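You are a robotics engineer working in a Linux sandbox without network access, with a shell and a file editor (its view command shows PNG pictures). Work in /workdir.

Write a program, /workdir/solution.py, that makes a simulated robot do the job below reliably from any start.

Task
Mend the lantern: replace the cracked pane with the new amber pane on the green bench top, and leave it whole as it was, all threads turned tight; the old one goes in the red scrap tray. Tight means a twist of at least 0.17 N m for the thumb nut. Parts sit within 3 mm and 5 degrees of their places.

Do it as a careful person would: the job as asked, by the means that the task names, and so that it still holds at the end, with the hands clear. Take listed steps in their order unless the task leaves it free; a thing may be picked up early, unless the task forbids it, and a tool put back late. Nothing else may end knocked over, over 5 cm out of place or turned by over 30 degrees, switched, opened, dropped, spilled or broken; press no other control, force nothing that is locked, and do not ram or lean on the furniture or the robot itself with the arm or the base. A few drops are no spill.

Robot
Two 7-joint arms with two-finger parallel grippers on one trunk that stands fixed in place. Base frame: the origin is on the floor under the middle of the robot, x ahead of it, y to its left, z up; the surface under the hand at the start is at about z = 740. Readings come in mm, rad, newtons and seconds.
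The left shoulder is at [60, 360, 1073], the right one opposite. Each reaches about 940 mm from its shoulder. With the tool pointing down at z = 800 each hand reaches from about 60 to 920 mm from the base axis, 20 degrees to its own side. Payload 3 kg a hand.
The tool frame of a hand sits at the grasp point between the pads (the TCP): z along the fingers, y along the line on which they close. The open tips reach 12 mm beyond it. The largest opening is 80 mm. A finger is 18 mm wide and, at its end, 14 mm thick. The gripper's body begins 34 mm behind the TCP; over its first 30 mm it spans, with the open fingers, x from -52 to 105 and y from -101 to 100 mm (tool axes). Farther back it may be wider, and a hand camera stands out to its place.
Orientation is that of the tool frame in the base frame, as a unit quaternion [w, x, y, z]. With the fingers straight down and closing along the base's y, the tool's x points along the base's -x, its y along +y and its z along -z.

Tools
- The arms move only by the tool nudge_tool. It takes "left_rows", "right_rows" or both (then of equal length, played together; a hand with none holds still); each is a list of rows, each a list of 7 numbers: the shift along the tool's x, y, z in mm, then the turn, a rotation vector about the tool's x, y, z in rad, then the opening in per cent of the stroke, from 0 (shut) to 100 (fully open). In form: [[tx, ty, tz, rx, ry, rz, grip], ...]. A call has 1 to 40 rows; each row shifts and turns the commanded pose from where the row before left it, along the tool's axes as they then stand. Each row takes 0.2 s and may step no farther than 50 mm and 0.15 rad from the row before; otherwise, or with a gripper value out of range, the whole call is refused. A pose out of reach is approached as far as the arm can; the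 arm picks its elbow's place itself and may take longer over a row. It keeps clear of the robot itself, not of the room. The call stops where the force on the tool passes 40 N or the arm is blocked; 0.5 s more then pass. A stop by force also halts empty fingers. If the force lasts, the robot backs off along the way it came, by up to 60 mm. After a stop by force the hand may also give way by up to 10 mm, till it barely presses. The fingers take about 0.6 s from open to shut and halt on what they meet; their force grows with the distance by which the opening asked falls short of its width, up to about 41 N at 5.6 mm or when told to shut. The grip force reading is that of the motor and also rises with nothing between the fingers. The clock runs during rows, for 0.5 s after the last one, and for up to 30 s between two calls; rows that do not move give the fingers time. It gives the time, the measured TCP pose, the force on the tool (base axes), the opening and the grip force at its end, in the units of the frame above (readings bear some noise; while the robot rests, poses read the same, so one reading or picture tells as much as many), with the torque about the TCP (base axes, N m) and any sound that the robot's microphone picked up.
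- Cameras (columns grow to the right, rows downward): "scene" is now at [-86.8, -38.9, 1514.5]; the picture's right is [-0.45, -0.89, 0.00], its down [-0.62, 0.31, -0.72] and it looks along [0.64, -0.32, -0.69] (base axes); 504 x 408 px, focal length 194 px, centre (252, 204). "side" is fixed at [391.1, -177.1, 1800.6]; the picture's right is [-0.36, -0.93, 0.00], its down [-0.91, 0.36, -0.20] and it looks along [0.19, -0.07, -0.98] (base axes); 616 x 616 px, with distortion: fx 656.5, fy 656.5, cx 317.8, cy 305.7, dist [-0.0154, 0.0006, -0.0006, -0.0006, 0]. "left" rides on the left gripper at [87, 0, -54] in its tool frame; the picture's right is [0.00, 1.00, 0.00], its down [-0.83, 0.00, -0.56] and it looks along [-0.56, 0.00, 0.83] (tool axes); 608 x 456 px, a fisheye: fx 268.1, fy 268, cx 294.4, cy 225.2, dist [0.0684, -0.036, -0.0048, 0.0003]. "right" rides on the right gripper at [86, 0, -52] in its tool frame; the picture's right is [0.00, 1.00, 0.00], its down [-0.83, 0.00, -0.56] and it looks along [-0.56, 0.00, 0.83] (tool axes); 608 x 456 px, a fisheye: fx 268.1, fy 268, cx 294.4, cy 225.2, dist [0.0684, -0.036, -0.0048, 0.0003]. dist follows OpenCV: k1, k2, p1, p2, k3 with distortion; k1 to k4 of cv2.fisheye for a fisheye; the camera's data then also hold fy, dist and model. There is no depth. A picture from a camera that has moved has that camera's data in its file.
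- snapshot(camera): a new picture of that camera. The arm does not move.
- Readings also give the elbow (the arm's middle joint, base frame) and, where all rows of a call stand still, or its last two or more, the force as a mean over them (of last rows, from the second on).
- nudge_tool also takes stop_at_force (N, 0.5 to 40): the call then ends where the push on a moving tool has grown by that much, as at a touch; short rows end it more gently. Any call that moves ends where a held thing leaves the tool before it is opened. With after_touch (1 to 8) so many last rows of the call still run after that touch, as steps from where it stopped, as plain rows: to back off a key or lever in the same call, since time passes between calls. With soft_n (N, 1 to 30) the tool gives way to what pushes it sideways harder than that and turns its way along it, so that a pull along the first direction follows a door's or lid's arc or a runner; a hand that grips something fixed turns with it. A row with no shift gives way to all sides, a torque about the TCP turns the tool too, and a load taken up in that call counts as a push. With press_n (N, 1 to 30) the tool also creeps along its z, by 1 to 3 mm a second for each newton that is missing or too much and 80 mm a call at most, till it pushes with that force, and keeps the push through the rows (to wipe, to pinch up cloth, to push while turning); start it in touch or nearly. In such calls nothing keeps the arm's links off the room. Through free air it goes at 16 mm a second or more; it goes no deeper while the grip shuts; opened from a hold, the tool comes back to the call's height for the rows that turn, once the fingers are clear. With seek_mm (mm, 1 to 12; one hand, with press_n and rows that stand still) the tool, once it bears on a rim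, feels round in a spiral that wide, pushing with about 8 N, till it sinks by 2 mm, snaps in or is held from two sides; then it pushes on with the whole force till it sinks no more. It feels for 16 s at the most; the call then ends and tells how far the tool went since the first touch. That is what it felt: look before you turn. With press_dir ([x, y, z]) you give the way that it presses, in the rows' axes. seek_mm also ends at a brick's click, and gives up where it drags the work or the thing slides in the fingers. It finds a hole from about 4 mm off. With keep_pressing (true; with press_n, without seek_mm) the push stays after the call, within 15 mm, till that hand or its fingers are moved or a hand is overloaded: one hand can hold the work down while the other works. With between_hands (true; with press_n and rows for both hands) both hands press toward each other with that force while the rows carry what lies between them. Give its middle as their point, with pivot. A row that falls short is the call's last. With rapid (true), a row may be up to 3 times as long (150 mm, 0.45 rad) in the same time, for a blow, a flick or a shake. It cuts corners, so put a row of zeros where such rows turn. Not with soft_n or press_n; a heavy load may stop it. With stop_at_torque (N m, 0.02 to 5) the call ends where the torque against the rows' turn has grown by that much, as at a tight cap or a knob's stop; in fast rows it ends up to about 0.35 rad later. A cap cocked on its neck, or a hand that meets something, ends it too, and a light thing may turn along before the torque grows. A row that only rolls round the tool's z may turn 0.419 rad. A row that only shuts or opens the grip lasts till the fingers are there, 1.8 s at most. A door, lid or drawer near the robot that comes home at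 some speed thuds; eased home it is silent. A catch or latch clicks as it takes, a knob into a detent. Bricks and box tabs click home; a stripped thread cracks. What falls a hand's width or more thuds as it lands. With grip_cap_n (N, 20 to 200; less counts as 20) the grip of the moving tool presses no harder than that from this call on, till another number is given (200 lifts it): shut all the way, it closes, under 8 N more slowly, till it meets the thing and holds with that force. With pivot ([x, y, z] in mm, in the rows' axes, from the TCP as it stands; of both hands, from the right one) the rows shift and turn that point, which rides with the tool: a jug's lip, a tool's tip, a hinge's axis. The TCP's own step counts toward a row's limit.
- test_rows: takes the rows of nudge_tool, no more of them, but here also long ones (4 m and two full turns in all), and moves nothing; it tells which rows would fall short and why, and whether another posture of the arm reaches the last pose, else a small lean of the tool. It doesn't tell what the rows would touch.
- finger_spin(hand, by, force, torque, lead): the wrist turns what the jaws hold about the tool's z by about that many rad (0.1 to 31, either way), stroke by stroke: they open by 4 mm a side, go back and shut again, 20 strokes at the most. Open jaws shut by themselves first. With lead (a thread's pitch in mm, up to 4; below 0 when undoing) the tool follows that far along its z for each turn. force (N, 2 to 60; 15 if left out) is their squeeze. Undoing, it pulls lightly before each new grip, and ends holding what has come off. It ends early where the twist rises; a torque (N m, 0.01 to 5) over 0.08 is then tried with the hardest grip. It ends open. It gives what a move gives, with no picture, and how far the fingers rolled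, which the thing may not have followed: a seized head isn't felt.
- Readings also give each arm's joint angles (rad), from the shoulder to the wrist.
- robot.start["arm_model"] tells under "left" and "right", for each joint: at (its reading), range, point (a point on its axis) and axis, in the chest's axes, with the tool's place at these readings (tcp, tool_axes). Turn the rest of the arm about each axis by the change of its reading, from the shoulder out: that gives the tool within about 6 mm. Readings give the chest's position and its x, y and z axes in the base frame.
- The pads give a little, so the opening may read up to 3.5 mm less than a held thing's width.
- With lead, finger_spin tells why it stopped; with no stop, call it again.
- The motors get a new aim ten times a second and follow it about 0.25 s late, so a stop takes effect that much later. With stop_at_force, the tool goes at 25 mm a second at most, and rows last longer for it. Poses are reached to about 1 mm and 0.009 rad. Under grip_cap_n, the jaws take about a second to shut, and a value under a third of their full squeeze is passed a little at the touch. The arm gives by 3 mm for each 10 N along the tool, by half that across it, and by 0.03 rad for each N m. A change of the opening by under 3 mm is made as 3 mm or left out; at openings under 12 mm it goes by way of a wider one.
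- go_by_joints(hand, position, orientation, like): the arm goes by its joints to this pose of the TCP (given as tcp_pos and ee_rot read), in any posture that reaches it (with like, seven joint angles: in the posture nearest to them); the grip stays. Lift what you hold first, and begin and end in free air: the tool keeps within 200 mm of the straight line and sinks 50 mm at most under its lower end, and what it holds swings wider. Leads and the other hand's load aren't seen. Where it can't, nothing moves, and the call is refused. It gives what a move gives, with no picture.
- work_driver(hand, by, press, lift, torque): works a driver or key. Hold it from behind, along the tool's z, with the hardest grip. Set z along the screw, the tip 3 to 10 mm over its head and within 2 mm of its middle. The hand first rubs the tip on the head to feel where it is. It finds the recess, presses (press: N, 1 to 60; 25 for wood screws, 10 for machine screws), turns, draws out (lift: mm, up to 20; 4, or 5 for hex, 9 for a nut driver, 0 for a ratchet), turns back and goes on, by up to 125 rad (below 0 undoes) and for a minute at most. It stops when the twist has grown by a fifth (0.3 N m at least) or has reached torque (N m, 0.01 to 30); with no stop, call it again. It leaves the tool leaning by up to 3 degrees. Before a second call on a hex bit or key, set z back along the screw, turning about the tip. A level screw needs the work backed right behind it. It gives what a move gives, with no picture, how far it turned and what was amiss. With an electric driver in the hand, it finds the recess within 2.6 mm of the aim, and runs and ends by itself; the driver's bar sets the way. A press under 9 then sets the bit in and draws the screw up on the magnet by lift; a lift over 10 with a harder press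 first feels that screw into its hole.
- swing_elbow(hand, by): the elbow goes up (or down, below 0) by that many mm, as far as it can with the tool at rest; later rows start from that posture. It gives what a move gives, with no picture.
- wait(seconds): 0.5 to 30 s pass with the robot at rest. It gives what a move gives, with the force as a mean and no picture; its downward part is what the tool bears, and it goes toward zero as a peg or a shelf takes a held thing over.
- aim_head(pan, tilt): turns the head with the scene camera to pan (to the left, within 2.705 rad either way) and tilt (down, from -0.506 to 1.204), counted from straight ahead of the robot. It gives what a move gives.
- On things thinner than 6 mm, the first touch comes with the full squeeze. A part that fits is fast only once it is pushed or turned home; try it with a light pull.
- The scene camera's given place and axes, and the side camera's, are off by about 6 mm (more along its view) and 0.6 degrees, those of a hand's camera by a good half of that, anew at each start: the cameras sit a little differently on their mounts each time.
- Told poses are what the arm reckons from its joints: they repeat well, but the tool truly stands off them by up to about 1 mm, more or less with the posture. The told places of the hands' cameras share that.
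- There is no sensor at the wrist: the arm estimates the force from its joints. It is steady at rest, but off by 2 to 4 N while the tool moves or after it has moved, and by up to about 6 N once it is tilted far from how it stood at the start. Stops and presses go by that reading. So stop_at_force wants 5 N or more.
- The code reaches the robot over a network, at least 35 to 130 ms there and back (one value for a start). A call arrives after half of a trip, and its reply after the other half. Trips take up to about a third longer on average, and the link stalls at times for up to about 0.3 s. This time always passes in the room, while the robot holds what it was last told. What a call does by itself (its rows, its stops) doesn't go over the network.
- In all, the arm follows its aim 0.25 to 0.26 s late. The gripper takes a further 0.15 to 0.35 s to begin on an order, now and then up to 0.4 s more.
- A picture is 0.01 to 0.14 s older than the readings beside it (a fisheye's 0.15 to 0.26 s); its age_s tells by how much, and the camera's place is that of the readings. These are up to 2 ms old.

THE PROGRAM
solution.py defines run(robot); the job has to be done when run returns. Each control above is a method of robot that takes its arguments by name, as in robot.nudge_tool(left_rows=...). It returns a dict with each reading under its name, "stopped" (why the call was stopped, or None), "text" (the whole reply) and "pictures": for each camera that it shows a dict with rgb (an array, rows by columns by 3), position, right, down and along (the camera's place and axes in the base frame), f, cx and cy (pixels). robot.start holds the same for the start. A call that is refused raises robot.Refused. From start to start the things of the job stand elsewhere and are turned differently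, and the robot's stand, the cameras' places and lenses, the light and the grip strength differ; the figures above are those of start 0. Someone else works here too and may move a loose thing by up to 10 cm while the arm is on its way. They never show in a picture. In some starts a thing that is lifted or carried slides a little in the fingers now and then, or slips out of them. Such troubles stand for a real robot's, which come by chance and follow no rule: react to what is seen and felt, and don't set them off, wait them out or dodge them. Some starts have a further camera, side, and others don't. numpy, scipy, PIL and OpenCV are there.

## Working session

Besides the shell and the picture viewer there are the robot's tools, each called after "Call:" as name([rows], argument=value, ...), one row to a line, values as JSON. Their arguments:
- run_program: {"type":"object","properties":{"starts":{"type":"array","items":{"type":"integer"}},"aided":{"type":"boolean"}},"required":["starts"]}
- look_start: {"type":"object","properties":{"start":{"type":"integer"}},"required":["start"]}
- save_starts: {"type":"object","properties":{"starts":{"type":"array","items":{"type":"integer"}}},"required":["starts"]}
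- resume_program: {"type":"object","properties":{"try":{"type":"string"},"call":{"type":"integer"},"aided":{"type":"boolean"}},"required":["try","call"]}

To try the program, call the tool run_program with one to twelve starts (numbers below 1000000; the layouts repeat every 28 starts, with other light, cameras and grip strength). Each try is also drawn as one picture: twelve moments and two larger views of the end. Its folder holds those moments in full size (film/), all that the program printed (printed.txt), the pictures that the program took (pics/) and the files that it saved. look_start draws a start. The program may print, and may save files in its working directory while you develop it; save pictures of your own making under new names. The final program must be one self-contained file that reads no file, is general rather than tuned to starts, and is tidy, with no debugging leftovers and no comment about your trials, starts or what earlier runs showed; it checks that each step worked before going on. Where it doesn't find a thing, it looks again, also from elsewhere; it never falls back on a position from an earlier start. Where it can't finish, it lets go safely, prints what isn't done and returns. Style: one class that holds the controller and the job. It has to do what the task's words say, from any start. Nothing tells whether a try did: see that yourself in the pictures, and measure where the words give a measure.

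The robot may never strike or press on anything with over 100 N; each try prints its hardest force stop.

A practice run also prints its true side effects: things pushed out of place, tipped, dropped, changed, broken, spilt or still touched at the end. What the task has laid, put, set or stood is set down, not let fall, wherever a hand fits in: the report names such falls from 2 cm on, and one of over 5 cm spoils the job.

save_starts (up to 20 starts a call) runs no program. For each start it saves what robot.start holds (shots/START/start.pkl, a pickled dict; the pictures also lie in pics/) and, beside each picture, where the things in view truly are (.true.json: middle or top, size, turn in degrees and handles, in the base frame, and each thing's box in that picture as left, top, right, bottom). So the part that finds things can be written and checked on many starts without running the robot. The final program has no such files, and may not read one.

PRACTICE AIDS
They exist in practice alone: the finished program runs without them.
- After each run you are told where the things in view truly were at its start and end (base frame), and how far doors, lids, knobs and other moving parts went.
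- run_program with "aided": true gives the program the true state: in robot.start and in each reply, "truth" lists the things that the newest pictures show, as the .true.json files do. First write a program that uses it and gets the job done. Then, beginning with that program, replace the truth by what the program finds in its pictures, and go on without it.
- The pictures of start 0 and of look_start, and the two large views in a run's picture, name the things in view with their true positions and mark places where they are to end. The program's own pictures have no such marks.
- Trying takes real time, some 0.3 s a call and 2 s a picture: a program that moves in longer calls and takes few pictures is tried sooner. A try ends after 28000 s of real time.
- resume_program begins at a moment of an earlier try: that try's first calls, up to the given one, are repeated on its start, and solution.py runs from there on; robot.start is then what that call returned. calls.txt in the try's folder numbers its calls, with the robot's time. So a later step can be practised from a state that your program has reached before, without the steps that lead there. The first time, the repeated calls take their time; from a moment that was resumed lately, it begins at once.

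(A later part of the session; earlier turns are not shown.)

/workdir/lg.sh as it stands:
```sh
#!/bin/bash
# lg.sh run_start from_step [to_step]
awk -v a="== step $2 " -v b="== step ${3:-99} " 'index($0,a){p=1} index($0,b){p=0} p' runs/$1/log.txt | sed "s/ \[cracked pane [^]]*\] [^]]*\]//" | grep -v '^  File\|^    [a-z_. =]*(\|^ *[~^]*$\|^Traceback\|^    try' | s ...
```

Call:
run_program(starts=[5,6,8,10,11,13,14,16,17,19,21,25], aided=true)

```text
start 5: the program ran to its end; ended at 636 s after 412 calls; force stops 0; side effects: ln nut1 is still touched; picture: runs/034_start5/film.png
truly, at the start (base frame, mm): white lantern middle [610.0, 149.0, 807.0], turned -65.0 degrees; amber pane middle [588.0, 196.0, 795.0], turned 25.0 degrees; amber pane middle [632.0, 101.0, 795.0], turned 25.0 degrees; amber pane middle [866.0, -60.0, 791.0], turned -45.0 degrees; lantern frame middle [610.0, 149.0, 847.0], turned -65.0 degrees; lantern roof middle [610.0, 149.0, 878.0], turned -65.0 degrees; thumb nut middle [541.0, 174.0, 871.0], turned -65.0 degrees; thumb nut middle [679.0, 123.0, 871.0], turned -65.0 degrees; cracked pane middle [563.0, 127.0, 795.0], turned -65.0 degrees; red scrap tray top [694.0, -102.0, 744.0], turned 130.0 degrees; leaflet middle [682.0, 389.0, 885.0], turned -41.0 degrees; light switch rocker middle [520.0, 662.0, 1193.0], turned to 7.0 degrees (shut -7.0, open 7.0); red scrap tray middle [694.0, -102.0, 752.0], turned 130.0 degrees
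truly, at the end (base frame, mm): white lantern middle [610.0, 150.0, 807.0], turned -65.0 degrees; amber pane middle [658.0, 172.0, 795.0], turned -65.0 degrees; amber pane middle [633.0, 103.0, 795.0], turned 25.0 degrees; amber pane middle [563.0, 128.0, 795.0], turned -65.0 degrees; lantern frame middle [611.0, 150.0, 847.0], turned -65.0 degrees; lantern roof middle [611.0, 151.0, 878.0], turned -65.0 degrees; thumb nut middle [635.0, 217.0, 871.0], turned 122.0 degrees; thumb nut middle [523.0, 12.0, 751.0], turned 124.0 degrees; cracked pane middle [688.0, -106.0, 746.0], turned -50.0 degrees; red scrap tray top [690.0, -105.0, 744.0], turned 130.0 degrees; leaflet middle [682.0, 389.0, 885.0], turned -41.0 degrees; red scrap tray middle [690.0, -105.0, 752.0], turned 130.0 degrees
truly, parts that move: light switch rocker turns from -7 (shut) to 7 (open) degrees: 7 at the start, 7 to 7 on the way, 7 at the end
Stopped: a thumb nut doesn't get tight. Not done: screw on the first nut, screw on the second nut, draw back.

start 6: the program ran to its end; ended at 662 s after 344 calls; force stops 0; side effects: none; picture: runs/034_start6/film.png
truly, at the start (base frame, mm): white lantern middle [635.0, -247.0, 807.0], turned -119.0 degrees; amber pane middle [661.0, -201.0, 795.0], turned -29.0 degrees; amber pane middle [610.0, -292.0, 795.0], turned -29.0 degrees; amber pane middle [620.0, -555.0, 791.0], turned -90.0 degrees; lantern frame middle [635.0, -247.0, 847.0], turned -119.0 degrees; lantern roof middle [635.0, -247.0, 878.0], turned -119.0 degrees; thumb nut middle [615.0, -176.0, 871.0], turned -119.0 degrees; thumb nut middle [655.0, -317.0, 871.0], turned -119.0 degrees; cracked pane middle [590.0, -221.0, 795.0], turned -119.0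 degrees; red scrap tray top [483.0, -490.0, 744.0], turned -20.0 degrees; red scrap tray middle [483.0, -490.0, 752.0], turned -20.0 degrees; leaflet middle [825.0, -91.0, 885.0], turned -90.0 degrees
truly, at the end (base frame, mm): white lantern middle [638.0, -249.0, 807.0], turned -117.0 degrees; amber pane middle [662.0, -204.0, 795.0], turned -27.0 degrees; amber pane middle [614.0, -295.0, 795.0], turned -27.0 degrees; amber pane middle [592.0, -226.0, 795.0], turned 63.0 degrees; lantern frame middle [638.0, -248.0, 847.0], turned 63.0 degrees; lantern roof middle [638.0, -248.0, 878.0], turned -117.0 degrees; thumb nut middle [616.0, -179.0, 871.0], turned -44.0 degrees; thumb nut middle [660.0, -319.0, 871.0], turned -144.0 degrees; cracked pane middle [481.0, -497.0, 746.0], turned 160.0 degrees; red scrap tray top [482.0, -493.0, 744.0], turned -20.0 degrees; red scrap tray middle [482.0, -493.0, 752.0], turned -20.0 degrees
The lantern is mended.

start 8: the program ran to its end; ended at 723 s after 354 calls; force stops 0; side effects: none; picture: runs/034_start8/film.png
truly, at the start (base frame, mm): white lantern middle [569.0, 240.0, 807.0], turned -90.0 degrees; amber pane middle [569.0, 292.0, 795.0], turned 0.0 degrees; amber pane middle [569.0, 188.0, 795.0], turned 0.0 degrees; amber pane middle [866.0, 11.0, 791.0], turned -45.0 degrees; lantern frame middle [569.0, 240.0, 847.0], turned -90.0 degrees; lantern roof middle [569.0, 240.0, 878.0], turned -90.0 degrees; thumb nut middle [517.0, 293.0, 871.0], turned -90.0 degrees; thumb nut middle [621.0, 188.0, 871.0], turned -90.0 degrees; cracked pane middle [517.0, 241.0, 795.0], turned -90.0 degrees; red scrap tray top [699.0, -25.0, 744.0], turned -135.0 degrees; leaflet middle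 [711.0, 419.0, 885.0], turned -38.0 degrees; red scrap tray middle [699.0, -25.0, 752.0], turned -135.0 degrees
truly, at the end (base frame, mm): white lantern middle [571.0, 242.0, 807.0], turned -90.0 degrees; amber pane middle [571.0, 189.0, 795.0], turned 0.0 degrees; amber pane middle [519.0, 241.0, 795.0], turned -90.0 degrees; lantern frame middle [571.0, 242.0, 847.0], turned -90.0 degrees; lantern roof middle [571.0, 242.0, 878.0], turned -90.0 degrees; thumb nut middle [519.0, 293.0, 871.0], turned 23.0 degrees; thumb nut middle [623.0, 190.0, 871.0], turned 18.0 degrees; cracked pane middle [701.0, -23.0, 746.0], turned -30.0 degrees; red scrap tray top [699.0, -26.0, 744.0], turned -135.0 degrees; light switch rocker middle [520.0, 732.0, 1193.0], turned to 7.0 degrees (shut -7.0, open 7.0)
truly, parts that move: light switch rocker turns from -7 (shut) to 7 (open) degrees: 7 at the start, 7 to 7 on the way, 7 at the end
The lantern is mended.

start 10: the program ran to its end; ended at 498 s after 244 calls; force stops 0; side effects: ln frame is still touched; picture: runs/034_start10/film.png
truly, at the start (base frame, mm): white lantern middle [616.0, 270.0, 807.0], turned -9.0 degrees; amber pane middle [565.0, 278.0, 795.0], turned 81.0 degrees; amber pane middle [866.0, 11.0, 791.0], turned -45.0 degrees; lantern frame middle [616.0, 270.0, 847.0], turned -9.0 degrees; lantern roof middle [616.0, 270.0, 878.0], turned -9.0 degrees; thumb nut middle [556.0, 227.0, 871.0], turned -9.0 degrees; thumb nut middle [676.0, 313.0, 871.0], turned -9.0 degrees; cracked pane middle [608.0, 219.0, 795.0], turned -9.0 degrees; red scrap tray top [772.0, -61.0, 744.0], turned 120.0 degrees; leaflet middle [700.0, 452.0, 885.0], turned -44.0 degrees
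truly, at the end (base frame, mm): white lantern middle [618.0, 269.0, 807.0], turned -7.0 degrees; amber pane middle [624.0, 320.0, 795.0], turned -7.0 degrees; amber pane middle [567.0, 275.0, 795.0], turned 83.0 degrees; amber pane middle [670.0, 262.0, 795.0], turned 83.0 degrees; amber pane middle [612.0, 217.0, 795.0], turned -7.0 degrees; lantern frame middle [615.0, 266.0, 886.0], turned 83.0 degrees; lantern roof middle [448.0, 342.0, 764.0], turned 0.0 degrees; thumb nut middle [480.0, 150.0, 751.0], turned 148.0 degrees; thumb nut middle [466.0, 213.0, 751.0], turned 142.0 degrees; cracked pane middle [766.0, -63.0, 746.0], turned -60.0 degrees; red scrap tray top [768.0, -63.0, 744.0], turned 120.0 degrees; leaflet middle [700.0, 452.0, 885.0], turned -44.0 degrees; red scrap tray middle [768.0, -63.0, 752.0], turned 120.0 degrees
Stopped: the frame doesn't go into its place. Not done: put on the frame, put on the roof, screw on the first nut, screw on the second nut, draw back.

start 11: the program ran to its end; ended at 703 s after 377 calls; force stops 0; side effects: none; picture: runs/034_start11/film.png
truly, at the start (base frame, mm): white lantern middle [668.0, 91.0, 807.0], turned -89.0 degrees; amber pane middle [666.0, 143.0, 795.0], turned 1.0 degrees; amber pane middle [669.0, 39.0, 795.0], turned 1.0 degrees; amber pane middle [866.0, 11.0, 791.0], turned -45.0 degrees; lantern frame middle [668.0, 91.0, 847.0], turned -89.0 degrees; lantern roof middle [668.0, 91.0, 878.0], turned -89.0 degrees; thumb nut middle [614.0, 142.0, 871.0], turned -89.0 degrees; thumb nut middle [721.0, 40.0, 871.0], turned -89.0 degrees; cracked pane middle [615.0, 90.0, 795.0], turned -89.0 degrees; red scrap tray top [778.0, -99.0, 744.0], turned -45.0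 degrees; leaflet middle [697.0, 407.0, 885.0], turned -52.0 degrees; red scrap tray middle [778.0, -99.0, 752.0], turned -45.0 degrees
truly, at the end (base frame, mm): white lantern middle [676.0, 98.0, 807.0], turned -96.0 degrees; amber pane middle [670.0, 46.0, 795.0], turned -6.0 degrees; amber pane middle [624.0, 103.0, 795.0], turned -96.0 degrees; lantern frame middle [676.0, 98.0, 847.0], turned -96.0 degrees; lantern roof middle [676.0, 98.0, 878.0], turned -96.0 degrees; thumb nut middle [630.0, 155.0, 871.0], turned 18.0 degrees; thumb nut middle [722.0, 41.0, 871.0], turned 27.0 degrees; cracked pane middle [775.0, -97.0, 746.0], turned 59.0 degrees; red scrap tray top [778.0, -99.0, 744.0], turned -45.0 degrees; leaflet middle [697.0, 407.0, 885.0], turned -52.0 degrees
The lantern is mended.

start 13: the program ran to its end; ended at 746 s after 397 calls; force stops 0; side effects: ln pane4 is still touched; picture: runs/034_start13/film.png
truly, at the start (base frame, mm): white lantern middle [635.0, 135.0, 807.0], turned -54.0 degrees; amber pane middle [605.0, 177.0, 795.0], turned 36.0 degrees; amber pane middle [666.0, 93.0, 795.0], turned 36.0 degrees; amber pane middle [866.0, -60.0, 791.0], turned -45.0 degrees; lantern frame middle [635.0, 135.0, 847.0], turned -54.0 degrees; lantern roof middle [635.0, 135.0, 878.0], turned -54.0 degrees; thumb nut middle [563.0, 146.0, 871.0], turned -54.0 degrees; thumb nut middle [708.0, 123.0, 871.0], turned -54.0 degrees; cracked pane middle [593.0, 104.0, 795.0], turned -54.0 degrees; red scrap tray top [778.0, -170.0, 744.0], turned -45.0 degrees; leaflet middle [666.0, 402.0, 885.0], turned -40.0 degrees; light switch rocker middle [520.0, 662.0, 1193.0], turned to 7.0 degrees (shut -7.0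, open 7.0); red scrap tray middle [778.0, -170.0, 752.0], turned -45.0 degrees
truly, at the end (base frame, mm): white lantern middle [634.0, 136.0, 807.0], turned -54.0 degrees; amber pane middle [604.0, 178.0, 795.0], turned 36.0 degrees; amber pane middle [591.0, 12.0, 796.0], turned -2.0 degrees; lantern frame middle [512.0, 39.0, 747.0], turned -48.0 degrees; lantern roof middle [514.0, 271.0, 764.0], turned -64.0 degrees; thumb nut middle [596.0, -17.0, 751.0], turned -32.0 degrees; thumb nut middle [435.0, 158.0, 751.0], turned 92.0 degrees; cracked pane middle [780.0, -170.0, 746.0], turned -120.0 degrees; red scrap tray top [778.0, -170.0, 744.0], turned -45.0 degrees; red scrap tray middle [778.0, -170.0, 752.0], turned -45.0 degrees; leaflet middle [666.0, 402.0, 885.0], turned -40.0 degrees
truly, parts that move: light switch rocker turns from -7 (shut) to 7 (open) degrees: 7 at the start, 7 to 7 on the way, 7 at the end
Stopped: the arm falls short of where it has to go. Not done: put in the new pane, put on the frame, put on the roof, screw on the first nut, screw on the second nut, draw back.

start 14: the program ran to its end; ended at 715 s after 373 calls; force stops 0; side effects: none; picture: runs/034_start14/film.png
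truly, at the start (base frame, mm): white lantern middle [539.0, -212.0, 807.0], turned -75.0 degrees; amber pane middle [525.0, -162.0, 795.0], turned 15.0 degrees; amber pane middle [552.0, -262.0, 795.0], turned 15.0 degrees; amber pane middle [570.0, -555.0, 791.0], turned -90.0 degrees; lantern frame middle [539.0, -212.0, 847.0], turned -75.0 degrees; lantern roof middle [539.0, -212.0, 878.0], turned -75.0 degrees; thumb nut middle [475.0, -176.0, 871.0], turned -75.0 degrees; thumb nut middle [602.0, -248.0, 871.0], turned -75.0 degrees; cracked pane middle [488.0, -226.0, 795.0], turned -75.0 degrees; red scrap tray top [445.0, -496.0, 744.0], turned 168.0 degrees; leaflet middle [734.0, -123.0, 885.0], turned -89.0 degrees; red scrap tray middle [445.0, -496.0, 752.0], turned 168.0 degrees; light switch rocker middle [835.0, 200.0, 1193.0], turned to 7.0 degrees (shut -7.0, open 7.0)
truly, at the end (base frame, mm): white lantern middle [541.0, -208.0, 807.0], turned -76.0 degrees; amber pane middle [529.0, -157.0, 795.0], turned 14.0 degrees; amber pane middle [553.0, -259.0, 795.0], turned 14.0 degrees; amber pane middle [490.0, -220.0, 795.0], turned -77.0 degrees; lantern frame middle [541.0, -208.0, 847.0], turned -76.0 degrees; lantern roof middle [541.0, -208.0, 878.0], turned -76.0 degrees; thumb nut middle [478.0, -170.0, 871.0], turned -63.0 degrees; thumb nut middle [604.0, -247.0, 871.0], turned 171.0 degrees; cracked pane middle [450.0, -483.0, 746.0], turned -12.0 degrees; red scrap tray top [445.0, -496.0, 744.0], turned 168.0 degrees; red scrap tray middle [445.0, -496.0, 752.0], turned 168.0 degrees
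truly, parts that move: light switch rocker turns from -7 (shut) to 7 (open) degrees: 7 at the start, 7 to 7 on the way, 7 at the end
The lantern is mended.

start 16: the program ran to its end; ended at 685 s after 341 calls; force stops 0; side effects: none; picture: runs/034_start16/film.png
truly, at the start (base frame, mm): white lantern middle [528.0, -316.0, 807.0], turned -106.0 degrees; amber pane middle [542.0, -266.0, 795.0], turned -16.0 degrees; amber pane middle [513.0, -366.0, 795.0], turned -16.0 degrees; amber pane middle [620.0, -505.0, 791.0], turned -90.0 degrees; lantern frame middle [528.0, -316.0, 847.0], turned -106.0 degrees; lantern roof middle [528.0, -316.0, 878.0], turned -106.0 degrees; thumb nut middle [493.0, -251.0, 871.0], turned -106.0 degrees; thumb nut middle [563.0, -380.0, 871.0], turned -106.0 degrees; cracked pane middle [478.0, -301.0, 795.0], turned -106.0 degrees; red scrap tray top [480.0, -520.0, 744.0], turned -90.0 degrees; red scrap tray middle [480.0, -520.0, 752.0], turned -90.0 degrees; leaflet middle [794.0, -144.0, 885.0], turned -91.0 degrees
truly, at the end (base frame, mm): white lantern middle [526.0, -317.0, 807.0], turned -109.0 degrees; amber pane middle [542.0, -268.0, 795.0], turned -19.0 degrees; amber pane middle [476.0, -301.0, 795.0], turned 71.0 degrees; lantern frame middle [526.0, -317.0, 847.0], turned -109.0 degrees; lantern roof middle [526.0, -317.0, 878.0], turned -109.0 degrees; thumb nut middle [493.0, -251.0, 871.0], turned -117.0 degrees; thumb nut middle [558.0, -383.0, 871.0], turned -97.0 degrees; cracked pane middle [480.0, -526.0, 746.0], turned 165.0 degrees; red scrap tray top [480.0, -520.0, 744.0], turned -90.0 degrees; red scrap tray middle [480.0, -520.0, 752.0], turned -90.0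 degrees
The lantern is mended.

start 17: the program ran to its end; ended at 806 s after 443 calls; force stops 0; side effects: none; picture: runs/034_start17/film.png
truly, at the start (base frame, mm): white lantern middle [658.0, 233.0, 807.0], turned 29.0 degrees; amber pane middle [633.0, 278.0, 795.0], turned 29.0 degrees; amber pane middle [612.0, 208.0, 795.0], turned 119.0 degrees; amber pane middle [703.0, 258.0, 795.0], turned 119.0 degrees; amber pane middle [866.0, 81.0, 791.0], turned -45.0 degrees; lantern frame middle [658.0, 233.0, 847.0], turned 29.0 degrees; lantern roof middle [658.0, 233.0, 878.0], turned 29.0 degrees; thumb nut middle [637.0, 162.0, 871.0], turned 29.0 degrees; thumb nut middle [678.0, 303.0, 871.0], turned 29.0 degrees; cracked pane middle [683.0, 187.0, 795.0], turned 29.0 degrees; red scrap tray top [768.0, 6.0, 744.0], turned -135.0 degrees; leaflet middle [643.0, 506.0, 885.0], turned -43.0 degrees; red scrap tray middle [768.0, 6.0, 752.0], turned -135.0 degrees
truly, at the end (base frame, mm): white lantern middle [657.0, 232.0, 807.0], turned 30.0 degrees; amber pane middle [612.0, 206.0, 795.0], turned 120.0 degrees; amber pane middle [703.0, 259.0, 795.0], turned 120.0 degrees; amber pane middle [684.0, 187.0, 795.0], turned 30.0 degrees; lantern frame middle [656.0, 232.0, 847.0], turned 30.0 degrees; lantern roof middle [657.0, 232.0, 878.0], turned -150.0 degrees; thumb nut middle [638.0, 161.0, 871.0], turned 102.0 degrees; thumb nut middle [676.0, 303.0, 871.0], turned -165.0 degrees; cracked pane middle [767.0, 5.0, 746.0], turned -45.0 degrees; red scrap tray top [768.0, 6.0, 744.0], turned -135.0 degrees; leaflet middle [643.0, 506.0, 885.0], turned -43.0 degrees
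The lantern is mended.

start 19: the program ran to its end; ended at 663 s after 340 calls; force stops 0; side effects: none; picture: runs/034_start19/film.png
truly, at the start (base frame, mm): white lantern middle [517.0, 338.0, 807.0], turned -55.0 degrees; amber pane middle [487.0, 381.0, 795.0], turned 35.0 degrees; amber pane middle [546.0, 296.0, 795.0], turned 35.0 degrees; amber pane middle [866.0, 81.0, 791.0], turned -45.0 degrees; lantern frame middle [517.0, 338.0, 847.0], turned -55.0 degrees; lantern roof middle [517.0, 338.0, 878.0], turned -55.0 degrees; thumb nut middle [444.0, 351.0, 871.0], turned -55.0 degrees; thumb nut middle [589.0, 325.0, 871.0], turned -55.0 degrees; cracked pane middle [474.0, 309.0, 795.0], turned -55.0 degrees; red scrap tray top [660.0, 128.0, 744.0], turned 149.0 degrees; red scrap tray middle [660.0, 128.0, 752.0], turned 149.0 degrees; leaflet middle [707.0, 478.0, 885.0], turned -37.0 degrees
truly, at the end (base frame, mm): white lantern middle [519.0, 340.0, 807.0], turned -55.0 degrees; amber pane middle [548.0, 297.0, 795.0], turned 35.0 degrees; amber pane middle [477.0, 310.0, 795.0], turned -55.0 degrees; lantern frame middle [519.0, 340.0, 847.0], turned -55.0 degrees; lantern roof middle [519.0, 340.0, 878.0], turned -55.0 degrees; thumb nut middle [446.0, 353.0, 871.0], turned 72.0 degrees; thumb nut middle [591.0, 327.0, 871.0], turned 67.0 degrees; cracked pane middle [659.0, 125.0, 746.0], turned -16.0 degrees; red scrap tray top [658.0, 124.0, 744.0], turned 149.0 degrees
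The lantern is mended.

start 21: the program ran to its end; ended at 724 s after 400 calls; force stops 1, the hardest at 40 N; side effects: none; picture: runs/034_start21/film.png
truly, at the start (base frame, mm): white lantern middle [588.0, -133.0, 807.0], turned -29.0 degrees; amber pane middle [614.0, -88.0, 795.0], turned -29.0 degrees; amber pane middle [543.0, -108.0, 795.0], turned 61.0 degrees; amber pane middle [620.0, -505.0, 791.0], turned -90.0 degrees; lantern frame middle [588.0, -133.0, 847.0], turned -29.0 degrees; lantern roof middle [588.0, -133.0, 878.0], turned -29.0 degrees; thumb nut middle [518.0, -153.0, 871.0], turned -29.0 degrees; thumb nut middle [659.0, -114.0, 871.0], turned -29.0 degrees; cracked pane middle [563.0, -179.0, 795.0], turned -29.0 degrees; red scrap tray top [491.0, -456.0, 744.0], turned -126.0 degrees; red scrap tray middle [491.0, -456.0, 752.0], turned -126.0 degrees; leaflet middle [795.0, -50.0, 885.0], turned -95.0 degrees
truly, at the end (base frame, mm): white lantern middle [590.0, -135.0, 807.0], turned -28.0 degrees; amber pane middle [614.0, -88.0, 795.0], turned -28.0 degrees; amber pane middle [544.0, -110.0, 795.0], turned 62.0 degrees; amber pane middle [565.0, -181.0, 795.0], turned -28.0 degrees; lantern frame middle [590.0, -134.0, 847.0], turned -28.0 degrees; lantern roof middle [590.0, -134.0, 878.0], turned -28.0 degrees; thumb nut middle [519.0, -156.0, 871.0], turned 2.0 degrees; thumb nut middle [660.0, -113.0, 871.0], turned 130.0 degrees; cracked pane middle [492.0, -452.0, 746.0], turned -21.0 degrees; red scrap tray top [491.0, -456.0, 744.0], turned -126.0 degrees; red scrap tray middle [491.0, -456.0, 752.0], turned -126.0 degrees
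The lantern is mended.

start 25: the program ran to its end; ended at 277 s after 109 calls; force stops 1, the hardest at 63 N; side effects: ln roof is still touched; picture: runs/034_start25/film.png
truly, at the start (base frame, mm): white lantern middle [425.0, -257.0, 807.0], turned -140.0 degrees; amber pane middle [465.0, -223.0, 795.0], turned -50.0 degrees; amber pane middle [385.0, -290.0, 795.0], turned -50.0 degrees; amber pane middle [520.0, -605.0, 791.0], turned -90.0 degrees; lantern frame middle [425.0, -257.0, 847.0], turned -140.0 degrees; lantern roof middle [425.0, -257.0, 878.0], turned -140.0 degrees; thumb nut middle [432.0, -183.0, 871.0], turned -140.0 degrees; thumb nut middle [418.0, -330.0, 871.0], turned -140.0 degrees; cracked pane middle [392.0, -217.0, 795.0], turned -140.0 degrees; red scrap tray top [380.0, -620.0, 744.0], turned -90.0 degrees; leaflet middle [673.0, -138.0, 885.0], turned -79.0 degrees; red scrap tray middle [380.0, -620.0, 752.0], turned -90.0 degrees; light switch rocker middle [785.0, 150.0, 1193.0], turned to 7.0 degrees (shut -7.0, open 7.0)
truly, at the end (base frame, mm): white lantern middle [427.0, -253.0, 807.0], turned -139.0 degrees; amber pane middle [466.0, -219.0, 795.0], turned -49.0 degrees; amber pane middle [387.0, -287.0, 795.0], turned -49.0 degrees; amber pane middle [520.0, -605.0, 791.0], turned -90.0 degrees; lantern frame middle [427.0, -252.0, 847.0], turned -139.0 degrees; lantern roof middle [427.0, -252.0, 878.0], turned -139.0 degrees; thumb nut middle [513.0, -104.0, 751.0], turned -101.0 degrees; thumb nut middle [402.0, -425.0, 751.0], turned -132.0 degrees; cracked pane middle [393.0, -213.0, 795.0], turned -139.0 degrees; red scrap tray top [380.0, -620.0, 744.0], turned -90.0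 degrees; leaflet middle [673.0, -138.0, 885.0], turned -79.0 degrees; red scrap tray middle [380.0, -620.0, 752.0], turned -90.0 degrees
truly, parts that move: light switch rocker turns from -7 (shut) to 7 (open) degrees: 7 at the start, 7 to 7 on the way, 7 at the end
Stopped: the arm met something on its way. Not done: take off the frame, put the cracked pane in the tray, put in the new pane, put on the frame, put on the roof, screw on the first nut, screw on the second nut, draw back.
```

```bash
cd /workdir && python tw2.py 034_start5 034_start6 034_start8 034_start11 034_start14 034_start17; W=190 ./lg.sh 034_start5 9 | head -n 42 | cut -c1-170
```

```text
== step 9 screw on the first nut call 205 t 404 real 358 cpu 20
 > take a thumb nut
  #206 [409] 15  p[379.1, 221.0, 790.3] F[2.1, 0.9, 0.5] Mz0.08 w35.9 q7 -0.419
  #207 snap
    fit nut 1v share 0.90 n79 (378.7,220.8,739.8 157.4 tilt0.2) moved[-0.01  0.38  0.  ] err[-0.3   0.79 -0.18] -13.6
  #208 [410] 2  p[379.4, 220.8, 781.3] F[2.7, 0.0, 2.4] Mz0.21 w35.9 q7 -0.48
  #209 [411] 2  p[379.1, 220.7, 781.2] F[1.1, -1.2, 0.0] Mz0.16 w35.9 q7 -0.49
  #210 [413] 6 SF p[378.6, 221.0, 755.2] F[-0.4, 0.3, -0.6] Mz0.11 w35.9 q7 -0.639
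  #211 [414] 1  p[378.7, 221.0, 755.3] F[0.0, 0.5, -0.2] Mz0.08 w23.8 q7 -0.639
 > lift
  #212 [415] 5  p[379.3, 221.2, 787.6] F[1.7, -1.6, 0.0] Mz-0.12 w23.8 q7 -0.44
 > seat 
  #213 [420] 16  p[635.4, 219.4, 931.1] F[0.1, -1.2, -2.0] Mz-0.01 w23.8 q7 0.532
  #214 snap
 > check_hold 
    fit nut 1v share 0.78 n60 (635.8,219.5,915.9 -148.5 tilt0.1) moved[ 0.28 -0.01  0.14] err[ 0.8   0.46 -0.14] -14.5
    fit nut 1v share 0.88 n69 (634.9,218.9,916.3 -148.5 tilt1.4) moved[-0.69 -0.61  0.57] err[0.07 0.02 0.29] -14.5
    hold [-0.37 -0.16 15.24] [0.0, 0.0, -0.0]
    fit white lantern 1v share 0.64 n112 (609.7,150.3,740.0 25.5) moved[-0.64  0.64  0.  ] err[-0.34  1.33  0.  ] -0.5
  #215 [421] 4  p[634.5, 220.1, 898.2] F[1.0, -1.2, -2.2] Mz0.17 w23.5 q7 0.496
  #216 [422] 2  p[634.4, 220.1, 898.2] F[1.0, -1.2, -2.1] Mz0.17 w23.5 q7 0.496
  #217 [423] 2  p[633.3, 220.1, 898.0] F[1.0, -1.1, -1.0] Mz0.13 w23.5 q7 0.497
 > lower  
  #218 [425] 8 SF p[633.4, 219.8, 882.1] F[0.8, -1.4, -1.4] Mz0.09 w23.5 q7 0.48
  #219 [426] 2 SF p[633.2, 219.9, 879.0] F[-0.7, 0.7, -0.9] Mz0.03 w23.5 q7 0.478
 < lower True
 > screw_down
 > stroke_range 
 < stroke_range [np.float64(-0.19823294402961755), np.float64(4.451767055970366)]
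  #220 [428] 5  p[632.8, 219.8, 883.6] F[1.6, -0.2, 0.8] Mz-0.06 w35.6 q7 1.159
  #221 [430] 2  p[633.7, 220.0, 881.2] F[1.5, -0.6, 0.6] Mz-0.03 w23.8 q7 1.161
  #222 [434] 12 {'press_n': 10, 'stop_at_torque': 0.4} p[634.5, 219.7, 879.5] F[2.0, -1.1, 6.2] Mz-0.09 w23.3 q7 -3.068
  #223 [438] 15  p[634.1, 220.7, 882.0] F[0.4, -0.6, -0.7] Mz0.07 w36.3 q7 1.248
  #224 [439] 2  p[633.0, 219.5, 881.2] F[2.0, -0.5, 0.8] Mz0.04 w23.3 q7 1.236
  #225 [443] 12 {'press_n': 10, 'stop_at_torque': 0.4} p[633.7, 219.2, 880.1] F[0.0, 1.4, 11.3] Mz-0.03 w23.3 q7 -3.03
  #226 [447] 15  p[632.4, 218.9, 880.4] F[2.5, -0.4, -0.1] Mz0.03 w36.3 q7 1.306
  #227 [448] 2  p[634.4, 219.9, 880.7] F[0.8, -1.0, -0.1] Mz0.0 w23.5 q7 1.302
  #228 [452] 12 {'press_n': 10, 'stop_at_torque': 0.4} p[635.9, 220.1, 879.1] F[4.1, -0.2, 8.4] Mz-0.03 w23.3 q7 -2.974
  #229 [456] 15  p[634.3, 220.2, 879.4] F[1.6, 0.5, -0.6] Mz-0.04 w36.3 q7 1.36
  #230 [457] 2  p[633.0, 220.6, 880.0] F[1.9, 0.0, 1.2] Mz-0.07 w23.5 q7 1.358
  #231 [461] 12 {'press_n': 10, 'stop_at_torque': 0.4} p[635.0, 220.2, 879.2] F[-1.2, 0.8, 12.4] Mz-0.02 w23.5 q7 -2.929
  #232 [465] 15  p[633.7, 220.3, 878.4] F[0.1, -1.5, -1.1] Mz-0.08 w36.5 q7 1.396
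```

View /workdir/my/m.png

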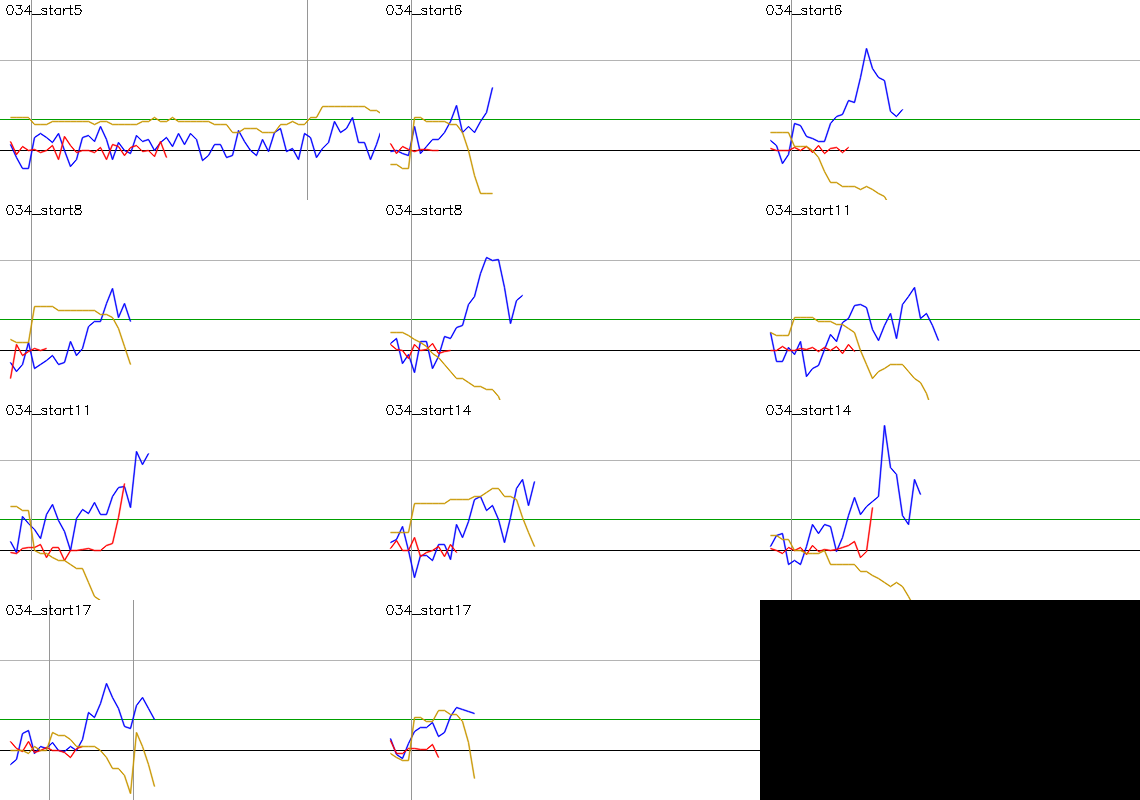

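```bash
cd /workdir && grep -n "fit white\|^==\|search" runs/034_start5/log.txt | sed 's/ moved.*err/ err/; s/fit white lantern//' | awk 'NR>12' | cut -c1-150 | head -n 42; echo; grep -n "fit white\|fit frame\|^==\|search\|> find\|> recov" runs/034_start10/log.txt | sed 's/ moved.*err/ err/; s/fit white lantern//' | awk '/== step 4/{p=1} p' | cut -c1-150 | head -n 40
```

```text
43:     1v share 0.67 n251 (610.3,148.8,740.0 yaw114.7 tilt0.0) err[ 0.34 -0.24  0.  ] -0.3 tilt0
44:     1v share 0.74 n459 (610.3,148.5,740.0 yaw114.7 tilt0.0) err[ 0.32 -0.47  0.  ] -0.3 tilt0
45:     1v share 0.71 n435 (610.4,148.9,740.0 yaw114.7 tilt0.0) err[ 0.39 -0.15  0.  ] -0.3 tilt0
46:     1v share 0.73 n437 (610.2,148.7,740.0 yaw114.7 tilt0.0) err[ 0.16 -0.35  0.  ] -0.3 tilt0
47:    search red [(0.65, '(690.3,-96.3,740.0 yaw-49.9 tilt0.0)'), (0.46, '(592.8,161.2,740.0 yaw-67.1 tilt0.0)'), (0.44, '(595.3,126.2,740.0 yaw24.6 
51:    search amber [(0.58, '(860.3,-58.8,748.0 yaw-44.2 tilt0.0)'), (0.44, '(837.8,-36.3,748.0 yaw-44.2 tilt0.0)'), (0.37, '(815.3,-18.8,748.0 yaw-38
60:== step 1 take off the first nut call 29 t 45 real 52 cpu 8
64:     1v share 0.87 n174 (610.1,149.4,740.0 yaw114.7 tilt0.0) err[0.12 0.43 0.  ] -0.3 tilt0
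92:     1v share 0.81 n336 (609.8,149.4,740.1 yaw115.1 tilt0.1) err[-0.16  0.31  0.08] 0.1 tilt0
111:== step 2 take off the second nut call 63 t 143 real 144 cpu 10
115:     1v share 0.58 n410 (610.1,149.0,740.0 yaw115.2 tilt0.0) err[ 0.15 -0.01  0.  ] 0.2 tilt0
116:    search black [(0.62, '(610.1,151.9,740.0 yaw116.4 tilt0.0)'), (0.48, '(615.1,179.4,740.0 yaw139.3 tilt0.0)'), (0.48, '(590.1,119.4,740.0 yaw87
117:     1v share 0.58 n408 (610.1,149.0,740.0 yaw115.2 tilt0.0) err[ 0.15 -0.01  0.  ] 0.2 tilt0
118:     1v share 0.23 n148 (615.2,178.5,740.0 yaw138.2 tilt0.0) err[ 5.17 29.53  0.  ] 23.2 tilt0
119:     1v share 0.20 n136 (592.9,121.6,740.0 yaw89.1 tilt0.0) err[-17.15 -27.39   0.  ] -25.9 tilt0
148:     1v share 0.67 n270 (609.8,149.5,740.2 yaw115.6 tilt0.4) err[0.22 0.41 0.22] 0.6 tilt0
167:== step 3 take off the roof call 98 t 236 real 231 cpu 14
171:     1v share 0.64 n332 (610.4,149.3,740.0 yaw115.5 tilt0.0) err[0.41 0.32 0.  ] 0.5 tilt0
192:== step 4 take off the frame call 112 t 257 real 246 cpu 15
196:     1v share 0.68 n380 (610.0,149.1,740.0 yaw115.6 tilt0.0) err[0.02 0.14 0.  ] 0.6 tilt0
218:== step 5 put the cracked pane in the tray call 127 t 280 real 263 cpu 16
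222:     1v share 0.62 n380 (609.9,149.3,740.0 yaw115.6 tilt0.0) err[-0.09  0.27  0.  ] -0.4 tilt0
232:    search red [(0.56, '(693.0,-101.2,740.0 yaw-48.6 tilt0.0)'), (0.38, '(690.5,-78.7,740.0 yaw-140.3 tilt0.0)'), (0.25, '(730.5,-126.2,740.0 yaw-
247:== step 6 put in the new pane call 147 t 312 real 283 cpu 17
277:     1v share 0.78 n459 (609.9,149.6,740.0 yaw115.4 tilt0.0) err[-0.09  0.6   0.  ] -0.6 tilt0
289:     1v share 0.56 n309 (610.1,149.5,740.0 yaw115.5 tilt0.0) err[0.07 0.48 0.  ] -0.5 tilt0
290:    search white [(0.37, '(607.4,149.6,740.0 yaw25.4 tilt0.0)'), (0.18, '(702.4,194.6,740.0 yaw25.4 tilt0.0)'), (0.17, '(612.4,172.1,740.0 yaw42.6
291:     1v share 0.50 n280 (610.0,149.5,740.0 yaw25.5 tilt0.0) err[0.03 0.51 0.  ] -0.5 tilt0
292:== step 7 put on the frame call 173 t 357 real 320 cpu 19
310:     1v share 0.54 n187 (610.5,149.0,740.0 yaw115.9 tilt0.0) err[0.47 0.04 0.  ] -0.1 tilt0
311:    search white [(0.26, '(607.6,152.0,740.0 yaw-156.8 tilt0.0)'), (0.13, '(715.1,182.0,740.0 yaw100.0 tilt0.0)'), (0.12, '(570.1,249.5,740.0 yaw-
312:     1v share 0.53 n159 (610.3,149.0,740.0 yaw-154.2 tilt0.0) err[ 0.29 -0.04  0.  ] -0.2 tilt0
324:     1v share 0.68 n370 (610.4,149.1,740.0 yaw115.7 tilt0.0) err[0.44 0.15 0.  ] -0.3 tilt0
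325:== step 8 put on the roof call 190 t 382 real 341 cpu 19
342:     1v share 0.58 n145 (610.2,149.3,740.0 yaw115.6 tilt0.0) err[0.16 0.32 0.  ] -0.4 tilt0
343:    search wood [(0.17, '(635.4,164.1,740.0 yaw-156.7 tilt0.0)'), (0.16, '(580.4,136.6,740.0 yaw117.4 tilt0.0)'), (0.13, '(610.4,154.1,740.0 yaw11
354:     1v share 0.55 n253 (610.3,149.6,740.0 yaw115.4 tilt0.0) err[0.33 0.64 0.  ] -0.6 tilt0
355:    search black [(0.85, '(610.2,151.8,740.0 yaw25.6 tilt0.0)'), (0.4, '(600.2,174.3,740.0 yaw-156.8 tilt0.0)'), (0.4, '(620.2,129.3,740.0 yaw25.6
356:     1v share 0.56 n254 (610.3,149.7,740.0 yaw25.4 tilt0.0) err[0.3  0.69 0.  ] -0.6 tilt0
357:== step 9 screw on the first nut call 205 t 404 real 358 cpu 20
375:     1v share 0.64 n112 (609.7,150.3,740.0 yaw25.5 tilt0.0) err[-0.34  1.33  0.  ] -0.5 tilt0
623:== end call 412 t 636 real 727 cpu 37

232:== step 4 take off the frame call 156 t 336 real 303 cpu 14
236:     1v share 0.65 n352 (618.3,266.8,740.0 yaw173.0 tilt0.0) err[ 0.32 -2.23  0.  ] 0.0 tilt0
246:    fit frame 1v share 0.66 n178 (590.9,84.8,765.6 yaw0.1 tilt0.4) err[-0.09 -1.21 -0.44] 0.1 tilt0
247:    fit frame 1v share 0.66 n177 (590.8,84.8,765.5 yaw0.1 tilt0.4) err[-0.11 -1.21 -0.46] 0.1 tilt0
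256:    fit frame 1v share 0.88 n302 (592.1,84.6,739.9 yaw-0.2 tilt0.1) err[ 0.06 -1.34 -0.14] -0.2 tilt0
257:== step 5 put the cracked pane in the tray call 170 t 362 real 325 cpu 15
261:     1v share 0.65 n371 (618.1,267.5,740.0 yaw173.0 tilt0.0) err[ 0.09 -1.55  0.  ] -0.0 tilt0
272:    search red [(0.57, '(771.4,-61.2,740.0 yaw-58.7 tilt0.0)'), (0.32, '(771.4,-38.7,740.0 yaw-150.4 tilt0.0)'), (0.26, '(786.4,-86.2,740.0 yaw-58
286:== step 6 put in the new pane call 191 t 399 real 350 cpu 16
316:     1v share 0.76 n469 (618.1,267.7,740.0 yaw173.1 tilt0.0) err[ 0.09 -1.34  0.  ] 0.1 tilt0
329:     1v share 0.55 n291 (618.1,267.5,740.0 yaw173.0 tilt0.0) err[ 0.15 -1.52  0.  ] 0.0 tilt0
330:    search white [(0.39, '(615.6,265.2,740.0 yaw174.8 tilt0.0)'), (0.18, '(610.6,242.7,740.0 yaw94.6 tilt0.0)'), (0.15, '(605.6,165.2,740.0 yaw83.
331:     1v share 0.55 n293 (618.1,267.5,740.0 yaw173.0 tilt0.0) err[ 0.13 -1.54  0.  ] 0.0 tilt0
332:== step 7 put on the frame call 218 t 443 real 389 cpu 18
336:    fit frame 1v share 0.65 n218 (592.3,84.9,739.9 yaw-0.3 tilt0.1) err[ 0.34 -1.05 -0.14] -0.3 tilt0
346:    fit frame 1v share 0.16 n44 (619.2,267.4,887.6 yaw-7.3 tilt0.0) err[ 1.24 -0.62  7.62] -0.3 tilt1
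347:    fit frame 1v share 0.43 n113 (615.6,269.8,889.1 yaw-7.1 tilt1.0) err[-2.44  1.64  9.08] -0.1 tilt1
349:     1v share 0.60 n156 (618.6,267.7,740.0 yaw173.2 tilt0.0) err[ 0.63 -1.26  0.  ] 0.2 tilt0
350:    search white [(0.23, '(613.1,265.0,740.0 yaw-99.3 tilt0.0)'), (0.12, '(620.6,240.0,740.0 yaw146.1 tilt0.0)'), (0.11, '(618.1,307.5,740.0 yaw15
351:     1v share 0.63 n138 (618.6,267.7,740.0 yaw-96.8 tilt0.0) err[ 0.61 -1.26  0.  ] 0.2 tilt0
355:    fit frame 1v share 0.36 n96 (619.3,268.1,885.7 yaw-97.0 tilt0.7) err[2.39 1.14 9.7 ] 0.0 tilt2
356:    fit frame 1v share 0.34 n90 (619.3,268.1,885.4 yaw-96.9 tilt0.1) err[2.28 1.06 9.36] 0.1 tilt2
358:     1v share 0.50 n165 (617.9,267.8,740.0 yaw-97.0 tilt0.0) err[-0.14 -1.18  0.  ] 0.0 tilt0
359:    search white [(0.27, '(616.1,272.7,740.0 yaw-9.1 tilt0.0)'), (0.15, '(723.6,245.2,740.0 yaw-106.5 tilt0.0)'), (0.13, '(658.6,280.2,740.0 yaw-4
360:     1v share 0.60 n172 (617.9,267.8,740.0 yaw-7.0 tilt0.0) err[-0.14 -1.18  0.  ] -0.0 tilt0
364:    fit frame 1v share 0.45 n121 (618.0,267.4,888.2 yaw-7.1 tilt0.3) err[-2.08  1.41 10.23] -0.1 tilt1
365:    fit frame 1v share 0.47 n124 (617.9,267.4,888.3 yaw-7.1 tilt0.4) err[-2.1   1.44 10.33] -0.1 tilt1
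367:     1v share 0.58 n190 (618.0,267.6,740.0 yaw-6.9 tilt0.0) err[-0.02 -1.45  0.  ] 0.1 tilt0
368:    search white [(0.24, '(615.4,265.3,740.0 yaw80.6 tilt0.0)'), (0.12, '(512.9,280.3,740.0 yaw-97.0 tilt0.0)'), (0.12, '(637.9,352.8,740.0 yaw-22
369:     1v share 0.59 n167 (617.8,267.4,740.0 yaw83.0 tilt0.0) err[-0.15 -1.57  0.  ] 0.0 tilt0
373:    fit frame 1v share 0.32 n86 (618.4,266.4,887.1 yaw-97.1 tilt0.3) err[ 2.48  1.39 10.15] -0.1 tilt1
374:    fit frame 1v share 0.30 n79 (618.4,266.4,887.0 yaw-97.1 tilt0.1) err[ 2.43  1.42 10.02] -0.1 tilt1
376:     1v share 0.52 n172 (618.0,267.7,740.0 yaw82.5 tilt0.0) err[-0.02 -1.26  0.  ] -0.5 tilt0
377:    search white [(0.28, '(617.8,269.9,740.0 yaw-7.0 tilt0.0)'), (0.15, '(722.8,244.9,740.0 yaw73.2 tilt0.0)'), (0.14, '(595.3,272.4,740.0 yaw-1.3
378:     1v share 0.63 n180 (618.0,267.7,740.0 yaw-7.5 tilt0.0) err[-0.02 -1.28  0.  ] -0.5 tilt0
382:    fit frame 1v share 0.45 n119 (617.9,268.0,887.4 yaw-7.3 tilt0.3) err[-2.1   1.06  9.42] -0.3 tilt2
383:    fit frame 1v share 0.44 n117 (617.9,268.0,887.4 yaw-7.3 tilt0.3) err[-2.1   1.05  9.37] -0.3 tilt2
385:     1v share 0.57 n188 (618.4,267.7,740.0 yaw-6.9 tilt0.0) err[ 0.38 -1.29  0.  ] 0.1 tilt0
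386:    search white [(0.23, '(615.5,265.2,740.0 yaw80.1 tilt0.0)'), (0.11, '(638.0,352.7,740.0 yaw-23.0 tilt0.0)'), (0.11, '(503.0,282.7,740.0 yaw-97
387:     1v share 0.61 n173 (618.3,267.6,740.0 yaw83.1 tilt0.0) err[ 0.27 -1.37  0.  ] 0.1 tilt0
```

```bash
cd /workdir && W=175 ./lg.sh 034_start25 4 | tail -n 16; echo; grep -n "stops so far" runs/034_start21/log.txt | head -1 | cut -c1-260; n=$(grep -n "stops so far" runs/034_start21/log.txt | head -1 | cut -d: -f1); sed -n "$((n-6)),$((n-1))p" runs/034_start21/log.txt | cut -c1-175
```

```text
== step 4 take off the frame call 108 t 275 real 250 cpu 21
 > take the frame
  #109 [277] 7  p[394.7, -221.6, 914.1] F[-0.1, 1.4, 5.4] Mz0.01 w41.8 q7 -0.232 stops so far: 1, the hardest at 63 N row 4: the force on the tool passed its limit at 63 N (th
    name=='dragged' or log(f' > {name}',*[getattr(x,'name','') for x in a]);r=f(self,*a,**k)
    raise RuntimeError("the arm met something on its way")
RuntimeError: the arm met something on its way
== end call 109 t 277 real 251 cpu 21

179:  #117 [270] 8 {'stop_at_force': 6} p[436.2, -127.2, 755.6] F[0.0, -0.8, -0.9] Mz0.11 w24.2 q7 0.637 stops so far: 1, the hardest at 40 N row 7: the force on the tool passed its limit at 40 N (the readings are from after the stop)
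  #115 snap
 > check_hold 
    fit nut 1v share 0.85 n62 (434.8,-127.8,764.3 yaw-158.6 tilt0.1) moved[-0.14 -0.37 -0.12] err[-0.24 -0.78  0.28] -6.6 tilt0
    fit nut 1v share 0.95 n72 (433.4,-128.3,764.9 yaw-158.6 tilt1.9) moved[-1.5  -0.9   0.47] err[-1.27 -1.17  0.86] -6.6 tilt0
    hold [ 0.27 -0.29 15.82] [0.0, 0.0, -0.0]
  #116 [268] 2  p[436.1, -127.0, 765.8] F[0.0, 0.4, -0.5] Mz0.02 w24.2 q7 0.614
```

```bash
cd /workdir && W=150 ./lg.sh 034_start13 6 | head -n 64 | grep -v "snap$"
```

```text
== step 6 put in the new pane call 147 t 318 real 297 cpu 15
 > take the new pane
  #148 [323] 19  p[840.5, -36.5, 859.2] F[-0.3, 1.1, -1.3] Mz0.0 w22.2 q7 -0.541
    fit pane 1v share 0.72 n180 (865.5,-59.2,748.0 -45.1) moved[ 2.29 -0.02  0.  ] err[-0.48  0.83  0.5 ] -0.1
  #150 [324] 2  p[842.3, -35.4, 850.5] F[-1.5, -0.4, -0.5] Mz0.08 w22.2 q7 -0.545
  #151 [325] 6 SF p[842.1, -36.0, 824.6] F[-0.9, -0.8, 1.2] Mz0.11 w22.2 q7 -0.536
  #152 [327] 1  p[842.1, -36.0, 824.6] F[-1.0, -0.9, 1.2] Mz0.12 w4.4 q7 -0.536
 > lift
  #153 [328] 5  p[842.4, -36.3, 856.7] F[-0.2, 0.2, -2.6] Mz-0.01 w4.1 q7 -0.525
 > regrasp
  #154 [336] 28  p[403.3, 220.3, 841.0] F[-1.9, 1.5, -2.5] Mz0.25 w4.1 q7 -2.56
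 > check_hold 
    hold [12.15  0.   82.5 ] [-0.853, -0.0, -3.024]
  #156 [337] 2  p[405.3, 219.7, 832.0] F[-1.4, 0.6, 17.7] Mz0.31 w4.1 q7 -2.583
  #157 [338] 8 SF p[404.9, 219.5, 832.1] F[0.4, 0.6, 1.8] Mz0.14 w4.1 q7 -2.58 row 3: force
  #158 [339] 1  p[401.7, 219.2, 840.9] F[0.8, 2.7, -1.4] Mz0.04 w4.1 q7 -2.543
  #159 [341] 7  p[394.0, 223.0, 841.2] F[0.0, 0.5, -1.6] Mz0.23 w4.1 q7 -2.499
 > check_hold 
    hold [12.15  0.   82.5 ] [-0.853, -0.0, -3.024]
  #161 [342] 2  p[395.8, 222.7, 831.9] F[-1.5, -1.2, 18.3] Mz0.33 w4.1 q7 -2.529
  #162 [343] 8 SF p[395.7, 222.7, 832.0] F[-1.8, 0.2, 3.1] Mz0.24 w4.1 q7 -2.529 row 3: force
  #163 [344] 1  p[395.0, 222.7, 841.0] F[-0.2, -0.1, -0.8] Mz0.03 w4.1 q7 -2.512
  #164 [346] 5  p[394.4, 238.9, 841.9] F[-0.6, -1.1, -0.6] Mz0.21 w4.1 q7 -2.529
 > check_hold 
    hold [12.15  0.   82.5 ] [-0.853, -0.0, -3.024]
  #166 [346] 2  p[396.3, 238.8, 831.9] F[-1.7, -2.7, 15.9] Mz0.01 w4.1 q7 -2.559
  #167 [348] 8 SF p[396.6, 238.7, 832.0] F[-0.8, -0.4, 3.5] Mz0.16 w4.1 q7 -2.555 row 3: force
  #168 [348] 1  p[393.5, 239.5, 841.1] F[0.1, 1.1, -1.0] Mz0.26 w4.1 q7 -2.534
  #169 [356] 35  p[361.8, 168.2, 841.1] F[-0.9, -2.7, 0.7] Mz-0.01 w4.1 q7 1.199
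 > check_hold 
    hold [12.15  0.   82.5 ] [-0.853, -0.0, -3.024]
  #171 [358] 2  p[364.3, 167.7, 831.9] F[1.0, 0.4, 21.5] Mz-0.02 w4.1 q7 1.208
  #172 [358] 8 SF p[364.4, 168.2, 831.9] F[-1.5, -0.8, 4.5] Mz0.06 w4.1 q7 1.208 row 2: force
  #173 [359] 1  p[362.3, 167.6, 841.2] F[1.5, -1.9, -0.6] Mz0.13 w4.1 q7 1.206
  #174 [368] 40  p[397.8, 112.3, 879.6] F[3.0, 1.4, -0.5] Mz0.45 w4.1 q7 -3.135
  #175 [370] 7  p[399.1, 111.2, 841.5] F[2.6, 0.4, 0.3] Mz0.23 w4.1 q7 -3.311
 > check_hold 
    hold [12.15  0.   82.5 ] [-0.853, -0.0, -3.024]
  #177 [372] 2  p[399.3, 110.1, 831.6] F[1.8, 3.0, 18.2] Mz0.44 w4.1 q7 -3.318
  #178 [373] 8 SF p[399.5, 110.3, 831.8] F[1.2, 1.3, 1.9] Mz0.25 w4.1 q7 -3.321 row 3: force
  #179 [373] 1  p[399.1, 111.1, 841.6] F[2.1, 1.4, -0.9] Mz0.35 w4.1 q7 -3.306
  #180 [384] 40  p[611.6, -25.0, 971.1] F[0.1, 0.0, 0.4] Mz0.21 w3.7 q7 0.86
  #181 [387] 15  p[648.5, -49.1, 842.4] F[1.7, 0.9, 1.8] Mz0.11 w3.7 q7 1.684
 > check_hold 
    hold [12.15  0.   82.5 ] [-0.853, -0.0, -3.024]
  #183 [388] 2  p[651.3, -49.8, 837.8] F[1.4, 1.4, 23.1] Mz0.14 w3.7 q7 1.705
  #184 [390] 8 SF p[652.1, -50.8, 838.0] F[0.7, -1.2, 3.1] Mz0.14 w3.7 q7 1.707 row 4: force
  #185 [390] 1  p[650.3, -49.1, 841.0] F[1.8, 0.8, -1.0] Mz0.11 w3.7 q7 1.695
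  #186 [396] 22  p[370.3, 178.6, 840.5] F[-1.0, -0.7, 0.4] Mz-0.03 w3.7 q7 1.14
 > check_hold 
    hold [12.15  0.   82.5 ] [-0.853, -0.0, -3.024]
  #188 [397] 2  p[372.1, 177.4, 837.7] F[1.3, 0.0, 33.4] Mz0.14 w3.7 q7 1.145
  #189 [398] 8 SF p[371.7, 177.8, 836.0] F[3.1, -0.3, 5.0] Mz0.12 w3.7 q7 1.14 row 3: force
  #190 [399] 12 SF p[370.8, 178.7, 836.0] F[1.5, -2.3, 2.8] Mz0.26 w3.7 q7 1.134 row 3: force
  #191 [400] 1  p[370.4, 178.8, 841.3] F[0.2, -0.9, 1.1] Mz0.11 w3.7 q7 1.14
  #192 [402] 7  p[348.0, 152.0, 841.8] F[0.0, -0.9, -0.2] Mz0.09 w3.7 q7 0.99
```

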